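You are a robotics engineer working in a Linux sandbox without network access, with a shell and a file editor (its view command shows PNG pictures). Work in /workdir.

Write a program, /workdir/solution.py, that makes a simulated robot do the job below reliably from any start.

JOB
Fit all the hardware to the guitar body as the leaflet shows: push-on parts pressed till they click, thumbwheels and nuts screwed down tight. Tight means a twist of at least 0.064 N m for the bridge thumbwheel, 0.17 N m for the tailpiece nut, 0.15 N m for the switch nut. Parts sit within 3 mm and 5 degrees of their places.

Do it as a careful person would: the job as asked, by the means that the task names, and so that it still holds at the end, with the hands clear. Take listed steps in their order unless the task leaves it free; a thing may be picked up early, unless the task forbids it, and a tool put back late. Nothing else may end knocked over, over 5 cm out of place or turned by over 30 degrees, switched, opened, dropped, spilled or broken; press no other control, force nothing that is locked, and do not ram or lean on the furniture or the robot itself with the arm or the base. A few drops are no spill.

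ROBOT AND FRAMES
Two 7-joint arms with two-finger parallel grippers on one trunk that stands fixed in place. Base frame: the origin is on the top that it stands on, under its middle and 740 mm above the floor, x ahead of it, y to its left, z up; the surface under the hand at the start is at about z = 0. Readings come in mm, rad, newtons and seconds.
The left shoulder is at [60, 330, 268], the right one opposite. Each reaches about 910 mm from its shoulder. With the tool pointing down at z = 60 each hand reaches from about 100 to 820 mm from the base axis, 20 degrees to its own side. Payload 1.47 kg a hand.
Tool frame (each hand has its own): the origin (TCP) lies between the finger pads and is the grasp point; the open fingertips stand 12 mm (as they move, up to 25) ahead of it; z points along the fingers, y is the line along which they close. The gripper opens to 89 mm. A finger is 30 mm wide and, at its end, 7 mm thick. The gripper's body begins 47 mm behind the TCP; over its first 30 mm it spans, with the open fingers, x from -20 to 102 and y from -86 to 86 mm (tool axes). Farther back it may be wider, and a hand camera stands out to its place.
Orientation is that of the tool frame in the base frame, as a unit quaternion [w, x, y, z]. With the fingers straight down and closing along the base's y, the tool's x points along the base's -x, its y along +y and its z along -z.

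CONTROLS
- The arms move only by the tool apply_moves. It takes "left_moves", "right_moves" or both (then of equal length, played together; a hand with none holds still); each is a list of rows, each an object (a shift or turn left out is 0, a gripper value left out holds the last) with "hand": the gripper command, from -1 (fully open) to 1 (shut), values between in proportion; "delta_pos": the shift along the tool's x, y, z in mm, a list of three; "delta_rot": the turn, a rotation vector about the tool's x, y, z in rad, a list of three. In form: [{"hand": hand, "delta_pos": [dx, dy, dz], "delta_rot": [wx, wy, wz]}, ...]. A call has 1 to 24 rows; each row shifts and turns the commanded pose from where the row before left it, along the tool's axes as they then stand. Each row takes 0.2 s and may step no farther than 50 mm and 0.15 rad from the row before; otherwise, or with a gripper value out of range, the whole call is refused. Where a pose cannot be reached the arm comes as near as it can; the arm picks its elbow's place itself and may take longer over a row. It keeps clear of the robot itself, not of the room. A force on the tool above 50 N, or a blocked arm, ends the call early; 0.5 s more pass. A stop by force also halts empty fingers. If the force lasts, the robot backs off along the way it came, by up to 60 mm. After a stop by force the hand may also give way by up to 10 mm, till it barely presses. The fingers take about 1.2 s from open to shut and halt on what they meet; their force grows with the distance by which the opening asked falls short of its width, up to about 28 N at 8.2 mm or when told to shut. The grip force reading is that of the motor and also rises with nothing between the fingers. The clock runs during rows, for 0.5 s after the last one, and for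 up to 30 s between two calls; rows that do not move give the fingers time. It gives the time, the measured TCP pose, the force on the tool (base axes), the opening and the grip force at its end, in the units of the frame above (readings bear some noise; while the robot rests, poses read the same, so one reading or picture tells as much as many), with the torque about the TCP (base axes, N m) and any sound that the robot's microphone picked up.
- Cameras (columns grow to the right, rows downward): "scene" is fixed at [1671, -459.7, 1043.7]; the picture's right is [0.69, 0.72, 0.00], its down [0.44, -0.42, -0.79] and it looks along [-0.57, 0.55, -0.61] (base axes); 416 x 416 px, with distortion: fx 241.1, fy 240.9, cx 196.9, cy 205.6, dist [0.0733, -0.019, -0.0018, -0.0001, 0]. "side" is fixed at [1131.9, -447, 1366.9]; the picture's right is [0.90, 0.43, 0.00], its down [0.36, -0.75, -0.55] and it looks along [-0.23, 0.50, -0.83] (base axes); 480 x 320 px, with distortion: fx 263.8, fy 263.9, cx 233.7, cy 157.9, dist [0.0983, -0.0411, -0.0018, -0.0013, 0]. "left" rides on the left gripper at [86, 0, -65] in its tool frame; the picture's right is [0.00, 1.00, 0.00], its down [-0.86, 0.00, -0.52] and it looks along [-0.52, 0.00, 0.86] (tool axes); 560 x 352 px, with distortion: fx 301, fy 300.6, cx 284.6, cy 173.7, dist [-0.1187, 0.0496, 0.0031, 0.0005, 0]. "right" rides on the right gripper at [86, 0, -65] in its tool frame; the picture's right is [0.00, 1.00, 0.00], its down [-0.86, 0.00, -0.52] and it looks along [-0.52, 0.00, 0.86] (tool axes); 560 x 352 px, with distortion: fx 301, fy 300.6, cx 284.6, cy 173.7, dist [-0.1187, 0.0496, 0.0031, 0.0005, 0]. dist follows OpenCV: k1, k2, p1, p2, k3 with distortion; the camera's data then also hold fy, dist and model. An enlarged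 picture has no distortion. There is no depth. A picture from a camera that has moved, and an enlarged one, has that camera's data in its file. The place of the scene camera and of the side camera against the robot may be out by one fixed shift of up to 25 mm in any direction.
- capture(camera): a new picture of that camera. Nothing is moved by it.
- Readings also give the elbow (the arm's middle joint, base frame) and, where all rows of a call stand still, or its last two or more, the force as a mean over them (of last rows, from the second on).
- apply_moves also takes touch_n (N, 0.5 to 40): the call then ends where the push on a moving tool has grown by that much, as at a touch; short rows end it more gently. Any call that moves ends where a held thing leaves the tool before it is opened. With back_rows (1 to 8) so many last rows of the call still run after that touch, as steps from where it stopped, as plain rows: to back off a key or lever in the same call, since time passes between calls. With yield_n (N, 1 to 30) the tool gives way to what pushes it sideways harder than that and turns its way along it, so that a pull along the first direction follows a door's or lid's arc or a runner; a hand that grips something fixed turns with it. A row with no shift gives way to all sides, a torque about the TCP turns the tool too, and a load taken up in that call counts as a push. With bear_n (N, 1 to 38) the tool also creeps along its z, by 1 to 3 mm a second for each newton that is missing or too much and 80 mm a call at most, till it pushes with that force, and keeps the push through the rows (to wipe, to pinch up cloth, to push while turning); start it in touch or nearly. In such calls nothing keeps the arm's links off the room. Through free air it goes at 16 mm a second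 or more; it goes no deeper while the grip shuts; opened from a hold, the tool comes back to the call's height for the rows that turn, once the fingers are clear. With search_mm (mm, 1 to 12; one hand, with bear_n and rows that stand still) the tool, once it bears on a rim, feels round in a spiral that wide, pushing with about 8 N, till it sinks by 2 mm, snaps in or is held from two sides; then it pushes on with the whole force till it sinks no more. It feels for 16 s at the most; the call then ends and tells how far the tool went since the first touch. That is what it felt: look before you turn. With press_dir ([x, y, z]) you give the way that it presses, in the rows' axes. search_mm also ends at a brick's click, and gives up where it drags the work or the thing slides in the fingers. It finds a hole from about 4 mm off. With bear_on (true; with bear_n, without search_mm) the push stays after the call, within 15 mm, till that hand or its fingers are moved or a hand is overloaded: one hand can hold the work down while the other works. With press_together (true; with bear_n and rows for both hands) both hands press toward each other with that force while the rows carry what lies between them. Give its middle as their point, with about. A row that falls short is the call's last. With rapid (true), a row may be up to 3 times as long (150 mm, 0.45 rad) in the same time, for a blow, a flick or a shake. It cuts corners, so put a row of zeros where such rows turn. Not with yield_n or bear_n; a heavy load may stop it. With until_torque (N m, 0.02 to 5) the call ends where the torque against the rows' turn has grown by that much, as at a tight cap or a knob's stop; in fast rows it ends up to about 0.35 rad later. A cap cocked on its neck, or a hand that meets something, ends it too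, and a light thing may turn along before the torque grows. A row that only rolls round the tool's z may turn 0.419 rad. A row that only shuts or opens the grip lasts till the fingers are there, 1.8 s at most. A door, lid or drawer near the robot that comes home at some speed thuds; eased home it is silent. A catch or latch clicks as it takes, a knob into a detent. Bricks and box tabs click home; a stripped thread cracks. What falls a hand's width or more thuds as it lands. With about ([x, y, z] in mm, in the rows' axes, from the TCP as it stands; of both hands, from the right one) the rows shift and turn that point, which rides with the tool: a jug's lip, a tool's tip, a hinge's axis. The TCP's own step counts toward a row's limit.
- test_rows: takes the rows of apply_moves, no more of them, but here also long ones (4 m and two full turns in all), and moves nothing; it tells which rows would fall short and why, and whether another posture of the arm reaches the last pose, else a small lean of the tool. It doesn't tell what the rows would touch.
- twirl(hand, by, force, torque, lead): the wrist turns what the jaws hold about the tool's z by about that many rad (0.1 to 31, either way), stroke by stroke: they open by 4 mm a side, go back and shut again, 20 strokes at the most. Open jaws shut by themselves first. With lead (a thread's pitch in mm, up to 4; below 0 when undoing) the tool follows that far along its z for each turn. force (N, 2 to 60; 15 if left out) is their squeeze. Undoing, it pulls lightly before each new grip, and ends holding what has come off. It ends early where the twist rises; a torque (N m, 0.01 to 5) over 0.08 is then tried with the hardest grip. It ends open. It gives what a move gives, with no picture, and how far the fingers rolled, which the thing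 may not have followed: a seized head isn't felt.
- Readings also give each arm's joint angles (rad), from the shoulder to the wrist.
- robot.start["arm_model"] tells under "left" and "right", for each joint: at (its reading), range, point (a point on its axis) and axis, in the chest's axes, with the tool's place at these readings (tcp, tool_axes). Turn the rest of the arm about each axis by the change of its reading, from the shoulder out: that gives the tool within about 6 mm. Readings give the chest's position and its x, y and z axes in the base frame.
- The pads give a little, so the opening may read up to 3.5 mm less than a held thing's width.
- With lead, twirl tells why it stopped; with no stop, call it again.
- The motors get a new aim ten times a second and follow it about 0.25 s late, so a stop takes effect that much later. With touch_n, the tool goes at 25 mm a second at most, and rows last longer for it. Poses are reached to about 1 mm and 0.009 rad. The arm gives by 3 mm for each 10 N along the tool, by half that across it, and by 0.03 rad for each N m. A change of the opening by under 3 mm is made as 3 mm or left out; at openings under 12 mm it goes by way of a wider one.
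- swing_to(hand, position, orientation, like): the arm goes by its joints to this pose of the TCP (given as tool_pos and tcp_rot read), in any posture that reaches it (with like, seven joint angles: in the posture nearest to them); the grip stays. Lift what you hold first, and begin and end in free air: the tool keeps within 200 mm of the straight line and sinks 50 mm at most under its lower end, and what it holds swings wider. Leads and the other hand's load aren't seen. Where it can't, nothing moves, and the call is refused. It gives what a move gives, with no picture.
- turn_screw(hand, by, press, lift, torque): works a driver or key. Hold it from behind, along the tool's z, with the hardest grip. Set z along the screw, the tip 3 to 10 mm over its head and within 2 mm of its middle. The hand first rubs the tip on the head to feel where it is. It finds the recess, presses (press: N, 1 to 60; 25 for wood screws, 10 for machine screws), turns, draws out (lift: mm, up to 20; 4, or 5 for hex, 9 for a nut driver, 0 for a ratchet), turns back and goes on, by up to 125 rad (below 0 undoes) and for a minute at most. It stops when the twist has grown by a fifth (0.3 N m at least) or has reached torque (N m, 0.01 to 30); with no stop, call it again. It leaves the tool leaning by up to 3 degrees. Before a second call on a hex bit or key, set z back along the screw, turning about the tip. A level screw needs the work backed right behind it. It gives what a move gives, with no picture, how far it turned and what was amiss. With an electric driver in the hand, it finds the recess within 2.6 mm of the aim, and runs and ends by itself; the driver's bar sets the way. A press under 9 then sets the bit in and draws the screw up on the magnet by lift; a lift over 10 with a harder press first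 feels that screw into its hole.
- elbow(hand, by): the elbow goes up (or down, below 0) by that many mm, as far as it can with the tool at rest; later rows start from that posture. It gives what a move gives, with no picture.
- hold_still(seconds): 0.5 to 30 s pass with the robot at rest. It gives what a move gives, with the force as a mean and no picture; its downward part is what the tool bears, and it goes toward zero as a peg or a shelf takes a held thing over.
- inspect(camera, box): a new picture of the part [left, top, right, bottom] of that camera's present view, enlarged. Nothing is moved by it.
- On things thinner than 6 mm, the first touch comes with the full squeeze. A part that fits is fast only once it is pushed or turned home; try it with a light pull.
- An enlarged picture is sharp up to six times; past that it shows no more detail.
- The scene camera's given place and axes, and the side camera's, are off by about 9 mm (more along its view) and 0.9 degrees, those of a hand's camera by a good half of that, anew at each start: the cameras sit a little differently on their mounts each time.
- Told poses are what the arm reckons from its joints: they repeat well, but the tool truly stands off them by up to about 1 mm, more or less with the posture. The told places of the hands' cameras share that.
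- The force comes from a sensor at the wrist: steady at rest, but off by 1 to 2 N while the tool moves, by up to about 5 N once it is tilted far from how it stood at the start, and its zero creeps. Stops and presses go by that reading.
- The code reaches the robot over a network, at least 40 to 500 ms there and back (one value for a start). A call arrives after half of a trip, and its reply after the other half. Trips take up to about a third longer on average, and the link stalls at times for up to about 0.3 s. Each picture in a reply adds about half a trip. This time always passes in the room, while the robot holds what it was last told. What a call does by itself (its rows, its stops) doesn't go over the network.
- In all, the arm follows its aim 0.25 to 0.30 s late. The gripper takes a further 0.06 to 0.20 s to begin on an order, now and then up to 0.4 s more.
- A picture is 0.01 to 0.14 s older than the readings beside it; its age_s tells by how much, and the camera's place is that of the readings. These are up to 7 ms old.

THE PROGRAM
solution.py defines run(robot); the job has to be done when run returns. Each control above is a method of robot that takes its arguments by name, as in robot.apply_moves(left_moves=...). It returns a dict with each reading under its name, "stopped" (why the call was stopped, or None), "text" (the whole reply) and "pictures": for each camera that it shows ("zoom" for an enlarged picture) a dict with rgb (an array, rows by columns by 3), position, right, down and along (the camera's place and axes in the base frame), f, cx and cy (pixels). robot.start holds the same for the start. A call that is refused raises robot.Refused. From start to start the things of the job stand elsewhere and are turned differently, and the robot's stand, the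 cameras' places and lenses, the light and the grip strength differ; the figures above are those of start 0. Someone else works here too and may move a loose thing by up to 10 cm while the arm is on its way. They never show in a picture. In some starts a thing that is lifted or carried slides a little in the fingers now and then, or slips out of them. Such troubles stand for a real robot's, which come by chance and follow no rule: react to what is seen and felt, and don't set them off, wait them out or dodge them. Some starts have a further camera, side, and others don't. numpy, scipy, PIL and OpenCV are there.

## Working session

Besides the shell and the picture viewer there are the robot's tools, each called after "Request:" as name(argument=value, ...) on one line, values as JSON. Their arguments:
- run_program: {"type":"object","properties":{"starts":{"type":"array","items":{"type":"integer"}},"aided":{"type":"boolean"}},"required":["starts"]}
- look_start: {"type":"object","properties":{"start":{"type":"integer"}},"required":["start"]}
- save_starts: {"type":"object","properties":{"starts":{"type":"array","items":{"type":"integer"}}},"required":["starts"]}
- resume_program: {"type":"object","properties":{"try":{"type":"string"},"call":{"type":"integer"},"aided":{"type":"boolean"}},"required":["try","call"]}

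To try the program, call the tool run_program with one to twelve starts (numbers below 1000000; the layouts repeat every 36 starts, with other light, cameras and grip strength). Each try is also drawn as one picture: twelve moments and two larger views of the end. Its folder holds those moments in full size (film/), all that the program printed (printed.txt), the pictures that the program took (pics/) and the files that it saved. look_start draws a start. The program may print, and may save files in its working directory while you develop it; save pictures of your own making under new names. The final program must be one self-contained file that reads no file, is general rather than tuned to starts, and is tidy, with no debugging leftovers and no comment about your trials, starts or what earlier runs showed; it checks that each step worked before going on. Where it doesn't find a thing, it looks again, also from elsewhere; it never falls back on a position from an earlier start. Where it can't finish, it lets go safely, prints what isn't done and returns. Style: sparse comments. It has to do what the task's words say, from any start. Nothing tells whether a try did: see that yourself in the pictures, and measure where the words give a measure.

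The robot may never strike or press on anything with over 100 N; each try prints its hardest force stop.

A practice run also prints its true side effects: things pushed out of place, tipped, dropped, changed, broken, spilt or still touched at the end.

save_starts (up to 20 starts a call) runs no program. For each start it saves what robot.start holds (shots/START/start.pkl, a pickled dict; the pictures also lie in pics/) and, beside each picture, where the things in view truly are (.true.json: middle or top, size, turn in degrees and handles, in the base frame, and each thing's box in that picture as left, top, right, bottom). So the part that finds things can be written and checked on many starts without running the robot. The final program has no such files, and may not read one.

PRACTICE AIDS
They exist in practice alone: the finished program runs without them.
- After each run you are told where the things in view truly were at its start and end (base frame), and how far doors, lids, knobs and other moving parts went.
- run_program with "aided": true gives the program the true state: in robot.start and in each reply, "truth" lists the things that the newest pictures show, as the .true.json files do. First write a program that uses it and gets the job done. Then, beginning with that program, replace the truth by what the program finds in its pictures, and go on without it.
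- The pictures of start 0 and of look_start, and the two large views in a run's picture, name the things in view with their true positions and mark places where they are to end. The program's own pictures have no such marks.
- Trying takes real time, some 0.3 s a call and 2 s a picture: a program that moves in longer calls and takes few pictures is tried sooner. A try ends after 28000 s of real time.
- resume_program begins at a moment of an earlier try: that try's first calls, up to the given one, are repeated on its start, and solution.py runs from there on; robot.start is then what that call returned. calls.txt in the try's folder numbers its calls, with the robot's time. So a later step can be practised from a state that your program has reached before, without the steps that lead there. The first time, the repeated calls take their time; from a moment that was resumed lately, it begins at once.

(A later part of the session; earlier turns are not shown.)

Request:
run_program(starts=[150,151,154,155,156,159,160,161,163,164,168,169])

```text
start 150: the program ran to its end; ended at 1782 s after 886 calls; force stops 0; side effects: none; picture: runs/031_start150/film.png
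truly, at the start (base frame, mm): guitar body middle [537.0, -84.0, 35.0], turned 87.0 degrees; saddle bridge middle [408.0, 229.0, 16.0], turned 180.0 degrees; tailpiece middle [438.0, 327.0, 15.0], turned 90.0 degrees; switch washer middle [520.0, 205.0, 19.0], turned 90.0 degrees; black pickup middle [613.0, -369.0, 22.0], turned 96.0 degrees; pickup ring middle [512.0, -369.0, 12.0], turned 87.0 degrees; cream pickup middle [613.0, -461.0, 22.0], turned 82.0 degrees; pickup ring middle [500.0, -500.0, 12.0], turned -64.0 degrees; bridge thumbwheel middle [520.0, 265.0, 12.0], turned 90.0 degrees; tailpiece nut middle [464.0, 205.0, 16.0], turned 90.0 degrees; bridge thumbwheel middle [520.0, 323.0, 12.0], turned 90.0 degrees; tailpiece nut middle [468.0, 281.0, 16.0], turned 92.0 degrees; volume knob middle [622.0, 204.0, 17.0], turned -141.0 degrees; volume knob middle [638.0, 416.0, 9.0], turned 24.0 degrees; tone knob middle [619.0, 278.0, 17.0], turned -81.0 degrees; tone knob middle [575.0, 205.0, 17.0], turned 90.0 degrees
truly, at the end (base frame, mm): guitar body middle [537.0, -84.0, 35.0], turned 87.0 degrees; saddle bridge middle [531.0, -160.0, 59.0], turned 87.0 degrees; tailpiece middle [529.0, -208.0, 49.0], turned -93.0 degrees; switch washer middle [452.0, 49.0, 43.0], turned 131.0 degrees; black pickup middle [539.0, -17.0, 40.0], turned 87.0 degrees; pickup ring middle [534.0, -110.0, 46.0], turned 87.0 degrees; cream pickup middle [534.0, -110.0, 40.0], turned 87.0 degrees; pickup ring middle [539.0, -16.0, 46.0], turned -93.0 degrees; bridge thumbwheel middle [568.0, -162.0, 47.0], turned 49.0 degrees; tailpiece nut middle [488.0, -206.0, 63.0], turned 77.0 degrees; bridge thumbwheel middle [495.0, -158.0, 47.0], turned 47.0 degrees; tailpiece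 nut middle [570.0, -210.0, 63.0], turned 93.0 degrees; volume knob middle [654.0, -163.0, 55.0], turned -118.0 degrees; volume knob middle [617.0, -189.0, 55.0], turned -117.0 degrees; tone knob middle [649.0, -223.0, 55.0], turned -88.0 degrees; tone knob middle [609.0, -246.0, 55.0], turned 23.0 degrees
Trying again: the tailpiece nut was not gripped.
All the hardware is fitted.

start 151: the program ran to its end; ended at 1659 s after 777 calls; force stops 0; side effects: none; picture: runs/031_start151/film.png
truly, at the start (base frame, mm): guitar body middle [514.0, 31.0, 35.0], turned 88.0 degrees; saddle bridge middle [379.0, 308.0, 15.0], turned 109.0 degrees; tailpiece middle [438.0, 427.0, 15.0], turned 90.0 degrees; switch washer middle [520.0, 305.0, 19.0], turned 90.0 degrees; black pickup middle [613.0, -269.0, 22.0], turned 96.0 degrees; pickup ring middle [512.0, -269.0, 12.0], turned 87.0 degrees; cream pickup middle [613.0, -361.0, 22.0], turned 82.0 degrees; pickup ring middle [512.0, -361.0, 12.0], turned 92.0 degrees; bridge thumbwheel middle [520.0, 365.0, 12.0], turned 90.0 degrees; tailpiece nut middle [464.0, 305.0, 16.0], turned 90.0 degrees; bridge thumbwheel middle [520.0, 423.0, 12.0], turned 90.0 degrees; tailpiece nut middle [450.0, 365.0, 16.0], turned 170.0 degrees; volume knob middle [630.0, 305.0, 17.0], turned 90.0 degrees; volume knob middle [497.0, 525.0, 9.0], turned -110.0 degrees; tone knob middle [612.0, 386.0, 17.0], turned -162.0 degrees; tone knob middle [429.0, 491.0, 9.0], turned 123.0 degrees
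truly, at the end (base frame, mm): guitar body middle [513.0, 32.0, 35.0], turned 88.0 degrees; saddle bridge middle [509.0, -44.0, 59.0], turned 89.0 degrees; tailpiece middle [509.0, -92.0, 49.0], turned 88.0 degrees; switch washer middle [425.0, 164.0, 43.0], turned 124.0 degrees; black pickup middle [514.0, 101.0, 40.0], turned 88.0 degrees; pickup ring middle [514.0, 101.0, 46.0], turned 88.0 degrees; cream pickup middle [511.0, 7.0, 40.0], turned 88.0 degrees; pickup ring middle [511.0, 7.0, 46.0], turned 88.0 degrees; bridge thumbwheel middle [473.0, -42.0, 47.0], turned 33.0 degrees; tailpiece nut middle [467.0, -90.0, 63.0], turned 96.0 degrees; tailpiece nut middle [549.0, -93.0, 63.0], turned 175.0 degrees; volume knob middle [632.0, -43.0, 55.0], turned 26.0 degrees; volume knob middle [596.0, -70.0, 55.0], turned 133.0 degrees; tone knob middle [589.0, -128.0, 55.0], turned -168.0 degrees; tone knob middle [629.0, -103.0, 55.0], turned -47.0 degrees; switch nut middle [426.0, 163.0, 48.0], turned 62.0 degrees
All the hardware is fitted.

start 154: the program ran to its end; ended at 1967 s after 886 calls; force stops 0; side effects: none; picture: runs/031_start154/film.png
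truly, at the start (base frame, mm): guitar body middle [523.0, -61.0, 35.0], turned 91.0 degrees; saddle bridge middle [365.0, 215.0, 13.0], turned 34.0 degrees; tailpiece middle [438.0, 327.0, 15.0], turned 90.0 degrees; switch washer middle [520.0, 205.0, 19.0], turned 90.0 degrees; black pickup middle [634.0, -337.0, 22.0], turned 165.0 degrees; pickup ring middle [520.0, -360.0, 12.0], turned -172.0 degrees; cream pickup middle [613.0, -461.0, 22.0], turned 82.0 degrees; pickup ring middle [512.0, -461.0, 12.0], turned 92.0 degrees; bridge thumbwheel middle [520.0, 265.0, 12.0], turned 90.0 degrees; tailpiece nut middle [464.0, 205.0, 16.0], turned 90.0 degrees; bridge thumbwheel middle [520.0, 323.0, 12.0], turned 90.0 degrees; tailpiece nut middle [464.0, 261.0, 16.0], turned 90.0 degrees; volume knob middle [516.0, 409.0, 9.0], turned -130.0 degrees; volume knob middle [420.0, 384.0, 9.0], turned 16.0 degrees; tone knob middle [595.0, 243.0, 17.0], turned -157.0 degrees; tone knob middle [590.0, 422.0, 9.0], turned -142.0 degrees
truly, at the end (base frame, mm): guitar body middle [522.0, -61.0, 35.0], turned 91.0 degrees; saddle bridge middle [522.0, -137.0, 59.0], turned -89.0 degrees; tailpiece middle [523.0, -185.0, 49.0], turned -89.0 degrees; switch washer middle [430.0, 66.0, 43.0], turned 134.0 degrees; black pickup middle [520.0, 6.0, 40.0], turned 91.0 degrees; pickup ring middle [522.0, -87.0, 46.0], turned -89.0 degrees; cream pickup middle [522.0, -87.0, 40.0], turned 91.0 degrees; pickup ring middle [520.0, 7.0, 46.0], turned 91.0 degrees; bridge thumbwheel middle [559.0, -136.0, 47.0], turned 23.0 degrees; tailpiece nut middle [482.0, -186.0, 63.0], turned 41.0 degrees; bridge thumbwheel middle [485.0, -138.0, 47.0], turned 55.0 degrees; tailpiece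 nut middle [564.0, -184.0, 63.0], turned 86.0 degrees; volume knob middle [644.0, -131.0, 55.0], turned 98.0 degrees; volume knob middle [610.0, -160.0, 55.0], turned -131.0 degrees; tone knob middle [606.0, -218.0, 55.0], turned -154.0 degrees; tone knob middle [644.0, -191.0, 55.0], turned 101.0 degrees
Trying again: the tailpiece was not gripped.
All the hardware is fitted.

start 155: the program ran to its end; ended at 1889 s after 915 calls; force stops 0; side effects: none; picture: runs/031_start155/film.png
truly, at the start (base frame, mm): guitar body middle [522.0, -67.0, 35.0], turned 90.0 degrees; saddle bridge middle [381.0, 222.0, 16.0], turned 27.0 degrees; tailpiece middle [425.0, 334.0, 15.0], turned 113.0 degrees; switch washer middle [520.0, 205.0, 19.0], turned 90.0 degrees; black pickup middle [617.0, -345.0, 22.0], turned 137.0 degrees; pickup ring middle [512.0, -369.0, 12.0], turned 87.0 degrees; cream pickup middle [613.0, -461.0, 22.0], turned 82.0 degrees; pickup ring middle [512.0, -461.0, 12.0], turned 92.0 degrees; bridge thumbwheel middle [520.0, 265.0, 12.0], turned 90.0 degrees; tailpiece nut middle [464.0, 205.0, 16.0], turned 90.0 degrees; bridge thumbwheel middle [520.0, 323.0, 12.0], turned 90.0 degrees; tailpiece nut middle [464.0, 261.0, 16.0], turned 90.0 degrees; volume knob middle [630.0, 205.0, 17.0], turned 90.0 degrees; volume knob middle [559.0, 392.0, 9.0], turned 25.0 degrees; tone knob middle [630.0, 265.0, 17.0], turned 90.0 degrees; tone knob middle [575.0, 205.0, 17.0], turned 90.0 degrees
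truly, at the end (base frame, mm): guitar body middle [522.0, -67.0, 35.0], turned 90.0 degrees; saddle bridge middle [520.0, -143.0, 59.0], turned 90.0 degrees; tailpiece middle [520.0, -191.0, 49.0], turned -90.0 degrees; switch washer middle [431.0, 62.0, 43.0], turned 132.0 degrees; black pickup middle [521.0, 1.0, 40.0], turned 90.0 degrees; pickup ring middle [521.0, -93.0, 46.0], turned 90.0 degrees; cream pickup middle [521.0, -93.0, 40.0], turned 89.0 degrees; pickup ring middle [521.0, 1.0, 46.0], turned 90.0 degrees; bridge thumbwheel middle [557.0, -143.0, 47.0], turned 54.0 degrees; tailpiece nut middle [479.0, -191.0, 63.0], turned 40.0 degrees; bridge thumbwheel middle [483.0, -143.0, 47.0], turned 115.0 degrees; tailpiece nut middle [561.0, -191.0, 63.0], turned 98.0 degrees; volume knob middle [642.0, -139.0, 55.0], turned 29.0 degrees; volume knob middle [607.0, -167.0, 55.0], turned -111.0 degrees; tone knob middle [641.0, -199.0, 55.0], turned 46.0 degrees; tone knob middle [602.0, -225.0, 55.0], turned 103.0 degrees
All the hardware is fitted.

start 156: the program ran to its end; ended at 1617 s after 759 calls; force stops 0; side effects: none; picture: runs/031_start156/film.png
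truly, at the start (base frame, mm): guitar body middle [508.0, 21.0, 35.0], turned 87.0 degrees; saddle bridge middle [400.0, 354.0, 16.0], turned 39.0 degrees; tailpiece middle [438.0, 427.0, 15.0], turned 90.0 degrees; switch washer middle [520.0, 305.0, 19.0], turned 90.0 degrees; black pickup middle [613.0, -269.0, 22.0], turned 96.0 degrees; pickup ring middle [512.0, -269.0, 12.0], turned 87.0 degrees; cream pickup middle [613.0, -361.0, 22.0], turned 82.0 degrees; pickup ring middle [512.0, -361.0, 12.0], turned 92.0 degrees; bridge thumbwheel middle [511.0, 377.0, 12.0], turned 92.0 degrees; tailpiece nut middle [464.0, 305.0, 16.0], turned 90.0 degrees; bridge thumbwheel middle [520.0, 423.0, 12.0], turned 90.0 degrees; tailpiece nut middle [464.0, 361.0, 16.0], turned 90.0 degrees; volume knob middle [606.0, 418.0, 17.0], turned -158.0 degrees; volume knob middle [539.0, 523.0, 9.0], turned 130.0 degrees; tone knob middle [630.0, 365.0, 17.0], turned 90.0 degrees; tone knob middle [475.0, 520.0, 9.0], turned 155.0 degrees
truly, at the end (base frame, mm): guitar body middle [508.0, 21.0, 35.0], turned 87.0 degrees; saddle bridge middle [503.0, -55.0, 59.0], turned 87.0 degrees; tailpiece middle [500.0, -102.0, 49.0], turned 87.0 degrees; switch washer middle [423.0, 154.0, 43.0], turned 131.0 degrees; black pickup middle [510.0, 90.0, 40.0], turned 87.0 degrees; pickup ring middle [510.0, 90.0, 46.0], turned 87.0 degrees; cream pickup middle [505.0, -4.0, 40.0], turned 87.0 degrees; pickup ring middle [505.0, -4.0, 46.0], turned 87.0 degrees; bridge thumbwheel middle [466.0, -52.0, 47.0], turned 65.0 degrees; tailpiece nut middle [459.0, -100.0, 63.0], turned 96.0 degrees; bridge thumbwheel middle [540.0, -56.0, 47.0], turned 108.0 degrees; tailpiece nut middle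 [541.0, -104.0, 63.0], turned 94.0 degrees; volume knob middle [625.0, -57.0, 55.0], turned 121.0 degrees; tone knob middle [580.0, -140.0, 55.0], turned 23.0 degrees; tone knob middle [621.0, -116.0, 55.0], turned 132.0 degrees; switch nut middle [424.0, 154.0, 48.0], turned -135.0 degrees
Trying again: the thumbwheel was not gripped.
Trying again: the left hand was stopped on its way.
All the hardware is fitted.

start 159: the program ran to its end; ended at 2201 s after 872 calls; force stops 0; side effects: none; picture: runs/031_start159/film.png
truly, at the start (base frame, mm): guitar body middle [508.0, -72.0, 35.0], turned 85.0 degrees; saddle bridge middle [382.0, 255.0, 16.0], turned -158.0 degrees; tailpiece middle [424.0, 324.0, 15.0], turned -86.0 degrees; switch washer middle [520.0, 205.0, 19.0], turned 90.0 degrees; black pickup middle [655.0, -361.0, 22.0], turned -126.0 degrees; pickup ring middle [523.0, -366.0, 12.0], turned 87.0 degrees; cream pickup middle [624.0, -459.0, 22.0], turned 82.0 degrees; pickup ring middle [499.0, -466.0, 12.0], turned -130.0 degrees; bridge thumbwheel middle [529.0, 245.0, 12.0], turned 102.0 degrees; tailpiece nut middle [464.0, 205.0, 16.0], turned 90.0 degrees; bridge thumbwheel middle [519.0, 312.0, 12.0], turned -88.0 degrees; tailpiece nut middle [464.0, 261.0, 16.0], turned 90.0 degrees; volume knob middle [595.0, 358.0, 17.0], turned 16.0 degrees; volume knob middle [602.0, 305.0, 17.0], turned 113.0 degrees; tone knob middle [467.0, 419.0, 9.0], turned 121.0 degrees; tone knob middle [392.0, 414.0, 9.0], turned 99.0 degrees
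truly, at the end (base frame, mm): guitar body middle [507.0, -72.0, 35.0], turned 85.0 degrees; saddle bridge middle [498.0, -148.0, 59.0], turned 85.0 degrees; tailpiece middle [495.0, -195.0, 49.0], turned 85.0 degrees; switch washer middle [427.0, 63.0, 43.0], turned 130.0 degrees; black pickup middle [512.0, -4.0, 40.0], turned -95.0 degrees; pickup ring middle [503.0, -98.0, 46.0], turned 85.0 degrees; cream pickup middle [503.0, -98.0, 40.0], turned 85.0 degrees; pickup ring middle [512.0, -4.0, 46.0], turned -95.0 degrees; bridge thumbwheel middle [536.0, -151.0, 47.0], turned -20.0 degrees; tailpiece nut middle [454.0, -192.0, 63.0], turned 56.0 degrees; bridge thumbwheel middle [462.0, -144.0, 47.0], turned -132.0 degrees; volume knob middle [584.0, -179.0, 55.0], turned -54.0 degrees; volume knob middle [621.0, -154.0, 55.0], turned -1.0 degrees; tone knob middle [574.0, -236.0, 55.0], turned -38.0 degrees; tone knob middle [615.0, -214.0, 55.0], turned 0.0 degrees; switch nut middle [427.0, 63.0, 48.0], turned 9.0 degrees
Trying again: the tailpiece nut was not gripped.
All the hardware is fitted.

start 160: the program ran to its end; ended at 644 s after 393 calls; force stops 0; side effects: none; picture: runs/031_start160/film.png
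truly, at the start (base frame, mm): guitar body middle [518.0, -31.0, 35.0], turned 90.0 degrees; saddle bridge middle [356.0, 247.0, 12.0], turned 129.0 degrees; tailpiece middle [438.0, 377.0, 15.0], turned 90.0 degrees; switch washer middle [520.0, 255.0, 19.0], turned 90.0 degrees; black pickup middle [668.0, -288.0, 21.0], turned -78.0 degrees; pickup ring middle [546.0, -309.0, 12.0], turned -16.0 degrees; cream pickup middle [613.0, -411.0, 22.0], turned 82.0 degrees; pickup ring middle [499.0, -427.0, 12.0], turned 99.0 degrees; bridge thumbwheel middle [520.0, 315.0, 12.0], turned 90.0 degrees; tailpiece nut middle [464.0, 255.0, 16.0], turned 90.0 degrees; bridge thumbwheel middle [520.0, 373.0, 12.0], turned 90.0 degrees; tailpiece nut middle [464.0, 311.0, 16.0], turned 90.0 degrees; volume knob middle [443.0, 451.0, 9.0], turned 59.0 degrees; volume knob middle [387.0, 444.0, 9.0], turned -10.0 degrees; tone knob middle [590.0, 338.0, 17.0], turned -127.0 degrees; tone knob middle [583.0, 266.0, 17.0], turned 118.0 degrees
truly, at the end (base frame, mm): guitar body middle [518.0, -30.0, 35.0], turned 90.0 degrees; saddle bridge middle [356.0, 247.0, 12.0], turned 129.0 degrees; tailpiece middle [438.0, 377.0, 15.0], turned 90.0 degrees; black pickup middle [668.0, -288.0, 21.0], turned -78.0 degrees; pickup ring middle [546.0, -309.0, 12.0], turned -16.0 degrees; cream pickup middle [613.0, -411.0, 22.0], turned 82.0 degrees; pickup ring middle [499.0, -427.0, 12.0], turned 99.0 degrees; bridge thumbwheel middle [534.0, 130.0, 37.0], turned -42.0 degrees; bridge thumbwheel middle [480.0, -106.0, 47.0], turned 44.0 degrees; tone knob middle [583.0, 266.0, 17.0], turned 118.0 degrees; pickguard middle [417.0, -359.0, 20.0], turned 90.0 degrees; pickup board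 middle [520.0, -365.0, 9.0], turned 90.0 degrees; fittings board middle [520.0, 315.0, 12.0], turned 90.0 degrees
Trying again: the left hand was stopped on its way (stopped in row 7 (left hand): the held thing left the tool; the commanded pose is now the measured one).
Stopping: no loose thumbwheel is to be seen.
Not done: thumbwheel not fitted; tailpiece not fitted; tailpiece nut not fitted; tailpiece nut not fitted; bridge not fitted; cream pickup not fitted; black pickup not fitted; pickup ring not fitted; pickup ring not fitted; pickguard not fitted; switch washer not fitted; switch nut not fitted; switch tip not fitted; black knob not fitted; black knob not fitted; orange knob not fitted; orange knob not fitted.

start 161: the program ran to its end; ended at 1774 s after 858 calls; force stops 0; side effects: none; picture: runs/031_start161/film.png
truly, at the start (base frame, mm): guitar body middle [525.0, -71.0, 35.0], turned 95.0 degrees; saddle bridge middle [384.0, 242.0, 16.0], turned 152.0 degrees; tailpiece middle [438.0, 327.0, 15.0], turned 90.0 degrees; switch washer middle [520.0, 205.0, 19.0], turned 90.0 degrees; black pickup middle [631.0, -354.0, 22.0], turned 62.0 degrees; pickup ring middle [516.0, -371.0, 12.0], turned 87.0 degrees; cream pickup middle [617.0, -464.0, 22.0], turned 82.0 degrees; pickup ring middle [498.0, -466.0, 12.0], turned -157.0 degrees; bridge thumbwheel middle [520.0, 265.0, 12.0], turned 90.0 degrees; tailpiece nut middle [464.0, 205.0, 16.0], turned 90.0 degrees; bridge thumbwheel middle [520.0, 323.0, 12.0], turned 90.0 degrees; tailpiece nut middle [475.0, 290.0, 16.0], turned 10.0 degrees; volume knob middle [518.0, 417.0, 9.0], turned 157.0 degrees; volume knob middle [407.0, 410.0, 9.0], turned -132.0 degrees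; tone knob middle [630.0, 265.0, 17.0], turned 90.0 degrees; tone knob middle [575.0, 205.0, 17.0], turned 90.0 degrees
truly, at the end (base frame, mm): guitar body middle [524.0, -71.0, 35.0], turned 95.0 degrees; saddle bridge middle [530.0, -147.0, 59.0], turned 95.0 degrees; tailpiece middle [535.0, -194.0, 49.0], turned -85.0 degrees; black pickup middle [517.0, -3.0, 40.0], turned 95.0 degrees; pickup ring middle [526.0, -96.0, 46.0], turned 95.0 degrees; cream pickup middle [526.0, -96.0, 40.0], turned 94.0 degrees; pickup ring middle [517.0, -3.0, 46.0], turned -85.0 degrees; bridge thumbwheel middle [567.0, -143.0, 47.0], turned 65.0 degrees; tailpiece nut middle [576.0, -190.0, 63.0], turned 94.0 degrees; bridge thumbwheel middle [493.0, -149.0, 47.0], turned 44.0 degrees; tailpiece nut middle [494.0, -198.0, 63.0], turned -16.0 degrees; volume knob middle [651.0, -131.0, 55.0], turned 124.0 degrees; volume knob middle [619.0, -162.0, 55.0], turned -166.0 degrees; tone knob middle [656.0, -191.0, 55.0], turned 26.0 degrees; tone knob middle [619.0, -220.0, 55.0], turned 11.0 degrees; pickguard middle [601.0, -1.0, 52.0], turned 95.0 degrees
All the hardware is fitted.

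start 163: the program ran to its end; ended at 1666 s after 795 calls; force stops 0; side effects: none; picture: runs/031_start163/film.png
truly, at the start (base frame, mm): guitar body middle [544.0, 44.0, 35.0], turned 90.0 degrees; saddle bridge middle [358.0, 381.0, 13.0], turned 105.0 degrees; tailpiece middle [438.0, 427.0, 15.0], turned 90.0 degrees; switch washer middle [520.0, 305.0, 19.0], turned 90.0 degrees; black pickup middle [628.0, -245.0, 22.0], turned 134.0 degrees; pickup ring middle [528.0, -242.0, 12.0], turned -82.0 degrees; cream pickup middle [621.0, -366.0, 22.0], turned 84.0 degrees; pickup ring middle [496.0, -370.0, 12.0], turned 165.0 degrees; bridge thumbwheel middle [520.0, 365.0, 12.0], turned 90.0 degrees; tailpiece nut middle [430.0, 316.0, 16.0], turned 141.0 degrees; bridge thumbwheel middle [520.0, 423.0, 12.0], turned 90.0 degrees; tailpiece nut middle [464.0, 361.0, 16.0], turned 90.0 degrees; volume knob middle [630.0, 305.0, 17.0], turned 90.0 degrees; volume knob middle [458.0, 522.0, 9.0], turned -64.0 degrees; tone knob middle [630.0, 365.0, 17.0], turned 90.0 degrees; tone knob middle [582.0, 491.0, 9.0], turned 125.0 degrees
truly, at the end (base frame, mm): guitar body middle [544.0, 44.0, 35.0], turned 90.0 degrees; saddle bridge middle [542.0, -32.0, 59.0], turned 89.0 degrees; tailpiece middle [541.0, -79.0, 49.0], turned 89.0 degrees; switch washer middle [454.0, 173.0, 43.0], turned 149.0 degrees; black pickup middle [543.0, 112.0, 40.0], turned 90.0 degrees; pickup ring middle [543.0, 112.0, 46.0], turned -90.0 degrees; cream pickup middle [542.0, 18.0, 40.0], turned 90.0 degrees; pickup ring middle [542.0, 18.0, 46.0], turned 89.0 degrees; bridge thumbwheel middle [505.0, -32.0, 47.0], turned 50.0 degrees; tailpiece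 nut middle [501.0, -80.0, 63.0], turned 91.0 degrees; tailpiece nut middle [583.0, -80.0, 63.0], turned 38.0 degrees; volume knob middle [664.0, -29.0, 55.0], turned 45.0 degrees; tone knob middle [623.0, -114.0, 55.0], turned 46.0 degrees; tone knob middle [663.0, -89.0, 55.0], turned -25.0 degrees; switch nut middle [453.0, 173.0, 48.0], turned -173.0 degrees; switch tip middle [453.0, 173.0, 70.0], turned 60.0 degrees
All the hardware is fitted.

start 164: the program ran to its end; ended at 1877 s after 843 calls; force stops 0; side effects: none; picture: runs/031_start164/film.png
truly, at the start (base frame, mm): guitar body middle [517.0, 31.0, 35.0], turned 89.0 degrees; saddle bridge middle [363.0, 318.0, 13.0], turned 93.0 degrees; tailpiece middle [415.0, 406.0, 15.0], turned 98.0 degrees; switch washer middle [520.0, 305.0, 19.0], turned 90.0 degrees; black pickup middle [654.0, -234.0, 22.0], turned -107.0 degrees; pickup ring middle [515.0, -270.0, 12.0], turned 88.0 degrees; cream pickup middle [618.0, -361.0, 22.0], turned 83.0 degrees; pickup ring middle [499.0, -419.0, 11.0], turned 27.0 degrees; bridge thumbwheel middle [520.0, 365.0, 12.0], turned 90.0 degrees; tailpiece nut middle [464.0, 305.0, 16.0], turned 90.0 degrees; bridge thumbwheel middle [494.0, 427.0, 12.0], turned 82.0 degrees; tailpiece nut middle [464.0, 361.0, 16.0], turned 90.0 degrees; volume knob middle [608.0, 530.0, 9.0], turned 131.0 degrees; volume knob middle [630.0, 425.0, 17.0], turned 90.0 degrees; tone knob middle [562.0, 516.0, 9.0], turned -84.0 degrees; tone knob middle [414.0, 507.0, 9.0], turned 178.0 degrees
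truly, at the end (base frame, mm): guitar body middle [517.0, 32.0, 35.0], turned 89.0 degrees; saddle bridge middle [513.0, -44.0, 59.0], turned 89.0 degrees; tailpiece middle [513.0, -92.0, 49.0], turned 88.0 degrees; switch washer middle [429.0, 162.0, 43.0], turned 132.0 degrees; black pickup middle [518.0, 100.0, 40.0], turned -92.0 degrees; pickup ring middle [515.0, 6.0, 46.0], turned 89.0 degrees; cream pickup middle [515.0, 6.0, 40.0], turned 89.0 degrees; pickup ring middle [518.0, 100.0, 46.0], turned 88.0 degrees; bridge thumbwheel middle [477.0, -43.0, 47.0], turned 33.0 degrees; bridge thumbwheel middle [551.0, -45.0, 47.0], turned 14.0 degrees; tailpiece nut middle [554.0, -93.0, 63.0], turned 96.0 degrees; volume knob middle [636.0, -43.0, 55.0], turned -16.0 degrees; tone knob middle [633.0, -103.0, 55.0], turned 124.0 degrees; tone knob middle [594.0, -128.0, 55.0], turned -4.0 degrees; switch nut middle [429.0, 163.0, 48.0], turned 117.0 degrees; switch tip middle [429.0, 163.0, 70.0], turned 43.0 degrees
Trying again: the orange knob was not gripped.
All the hardware is fitted.

start 168: the program ran to its end; ended at 1796 s after 882 calls; force stops 0; side effects: none; picture: runs/031_start168/film.png
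truly, at the start (base frame, mm): guitar body middle [525.0, -64.0, 35.0], turned 87.0 degrees; saddle bridge middle [368.0, 194.0, 14.0], turned -95.0 degrees; tailpiece middle [433.0, 343.0, 15.0], turned 101.0 degrees; switch washer middle [520.0, 205.0, 19.0], turned 90.0 degrees; black pickup middle [640.0, -368.0, 22.0], turned 45.0 degrees; pickup ring middle [512.0, -369.0, 12.0], turned 87.0 degrees; cream pickup middle [613.0, -461.0, 22.0], turned 82.0 degrees; pickup ring middle [483.0, -517.0, 11.0], turned 131.0 degrees; bridge thumbwheel middle [512.0, 279.0, 12.0], turned 139.0 degrees; tailpiece nut middle [464.0, 205.0, 16.0], turned 90.0 degrees; bridge thumbwheel middle [520.0, 323.0, 12.0], turned 90.0 degrees; tailpiece nut middle [461.0, 245.0, 16.0], turned 100.0 degrees; volume knob middle [607.0, 213.0, 17.0], turned -91.0 degrees; volume knob middle [629.0, 398.0, 9.0], turned 152.0 degrees; tone knob middle [442.0, 394.0, 9.0], turned 67.0 degrees; tone knob middle [576.0, 317.0, 17.0], turned 158.0 degrees
truly, at the end (base frame, mm): guitar body middle [524.0, -64.0, 35.0], turned 87.0 degrees; saddle bridge middle [520.0, -140.0, 59.0], turned -93.0 degrees; tailpiece middle [518.0, -188.0, 49.0], turned -93.0 degrees; switch washer middle [441.0, 69.0, 43.0], turned 131.0 degrees; black pickup middle [527.0, 5.0, 40.0], turned 87.0 degrees; pickup ring middle [522.0, -89.0, 46.0], turned 87.0 degrees; cream pickup middle [522.0, -90.0, 40.0], turned 87.0 degrees; pickup ring middle [527.0, 5.0, 46.0], turned 87.0 degrees; bridge thumbwheel middle [556.0, -141.0, 47.0], turned 126.0 degrees; tailpiece nut middle [476.0, -185.0, 63.0], turned 95.0 degrees; bridge thumbwheel middle [483.0, -137.0, 47.0], turned -14.0 degrees; tailpiece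 nut middle [558.0, -189.0, 63.0], turned 43.0 degrees; volume knob middle [642.0, -142.0, 55.0], turned -156.0 degrees; volume knob middle [605.0, -168.0, 55.0], turned 11.0 degrees; tone knob middle [597.0, -226.0, 55.0], turned -90.0 degrees; tone knob middle [637.0, -202.0, 55.0], turned 33.0 degrees
Trying again: the thumbwheel was not gripped.
Trying again: something is in the way of the fingers at the switch tip.
All the hardware is fitted.

start 169: the program ran to its end; ended at 1861 s after 815 calls; force stops 0; side effects: none; picture: runs/031_start169/film.png
truly, at the start (base frame, mm): guitar body middle [523.0, 40.0, 35.0], turned 90.0 degrees; saddle bridge middle [391.0, 325.0, 16.0], turned 16.0 degrees; tailpiece middle [438.0, 427.0, 15.0], turned 90.0 degrees; switch washer middle [520.0, 305.0, 19.0], turned 90.0 degrees; black pickup middle [613.0, -269.0, 22.0], turned 96.0 degrees; pickup ring middle [512.0, -269.0, 12.0], turned 87.0 degrees; cream pickup middle [613.0, -361.0, 22.0], turned 82.0 degrees; pickup ring middle [512.0, -361.0, 12.0], turned 92.0 degrees; bridge thumbwheel middle [503.0, 386.0, 12.0], turned 96.0 degrees; tailpiece nut middle [464.0, 305.0, 16.0], turned 90.0 degrees; bridge thumbwheel middle [520.0, 423.0, 12.0], turned 90.0 degrees; tailpiece nut middle [460.0, 389.0, 16.0], turned -65.0 degrees; volume knob middle [630.0, 305.0, 17.0], turned 90.0 degrees; volume knob middle [383.0, 502.0, 9.0], turned -59.0 degrees; tone knob middle [448.0, 479.0, 9.0], turned -105.0 degrees; tone knob middle [575.0, 305.0, 17.0], turned 90.0 degrees
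truly, at the end (base frame, mm): guitar body middle [522.0, 40.0, 35.0], turned 89.0 degrees; saddle bridge middle [520.0, -36.0, 59.0], turned 89.0 degrees; tailpiece middle [519.0, -84.0, 49.0], turned 89.0 degrees; switch washer middle [431.0, 169.0, 43.0], turned 133.0 degrees; black pickup middle [521.0, 108.0, 40.0], turned 89.0 degrees; pickup ring middle [521.0, 108.0, 46.0], turned 89.0 degrees; cream pickup middle [521.0, 14.0, 40.0], turned 90.0 degrees; pickup ring middle [521.0, 14.0, 46.0], turned 90.0 degrees; bridge thumbwheel middle [483.0, -35.0, 47.0], turned 27.0 degrees; tailpiece nut middle [479.0, -83.0, 63.0], turned 38.0 degrees; tailpiece nut middle [561.0, -84.0, 63.0], turned -132.0 degrees; volume knob middle [642.0, -33.0, 55.0], turned 28.0 degrees; volume knob middle [607.0, -60.0, 55.0], turned -180.0 degrees; tone knob middle [601.0, -118.0, 55.0], turned 88.0 degrees; tone knob middle [640.0, -93.0, 55.0], turned 103.0 degrees; switch nut middle [432.0, 169.0, 48.0], turned -159.0 degrees
Trying again: the left hand was stopped on its way (stopped in row 3 (left hand): the held thing left the tool; the commanded pose is now the measured one).
Trying again: the left hand was stopped on its way (stopped in row 12 (left hand): the held thing left the tool; the commanded pose is now the measured one).
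All the hardware is fitted.
```

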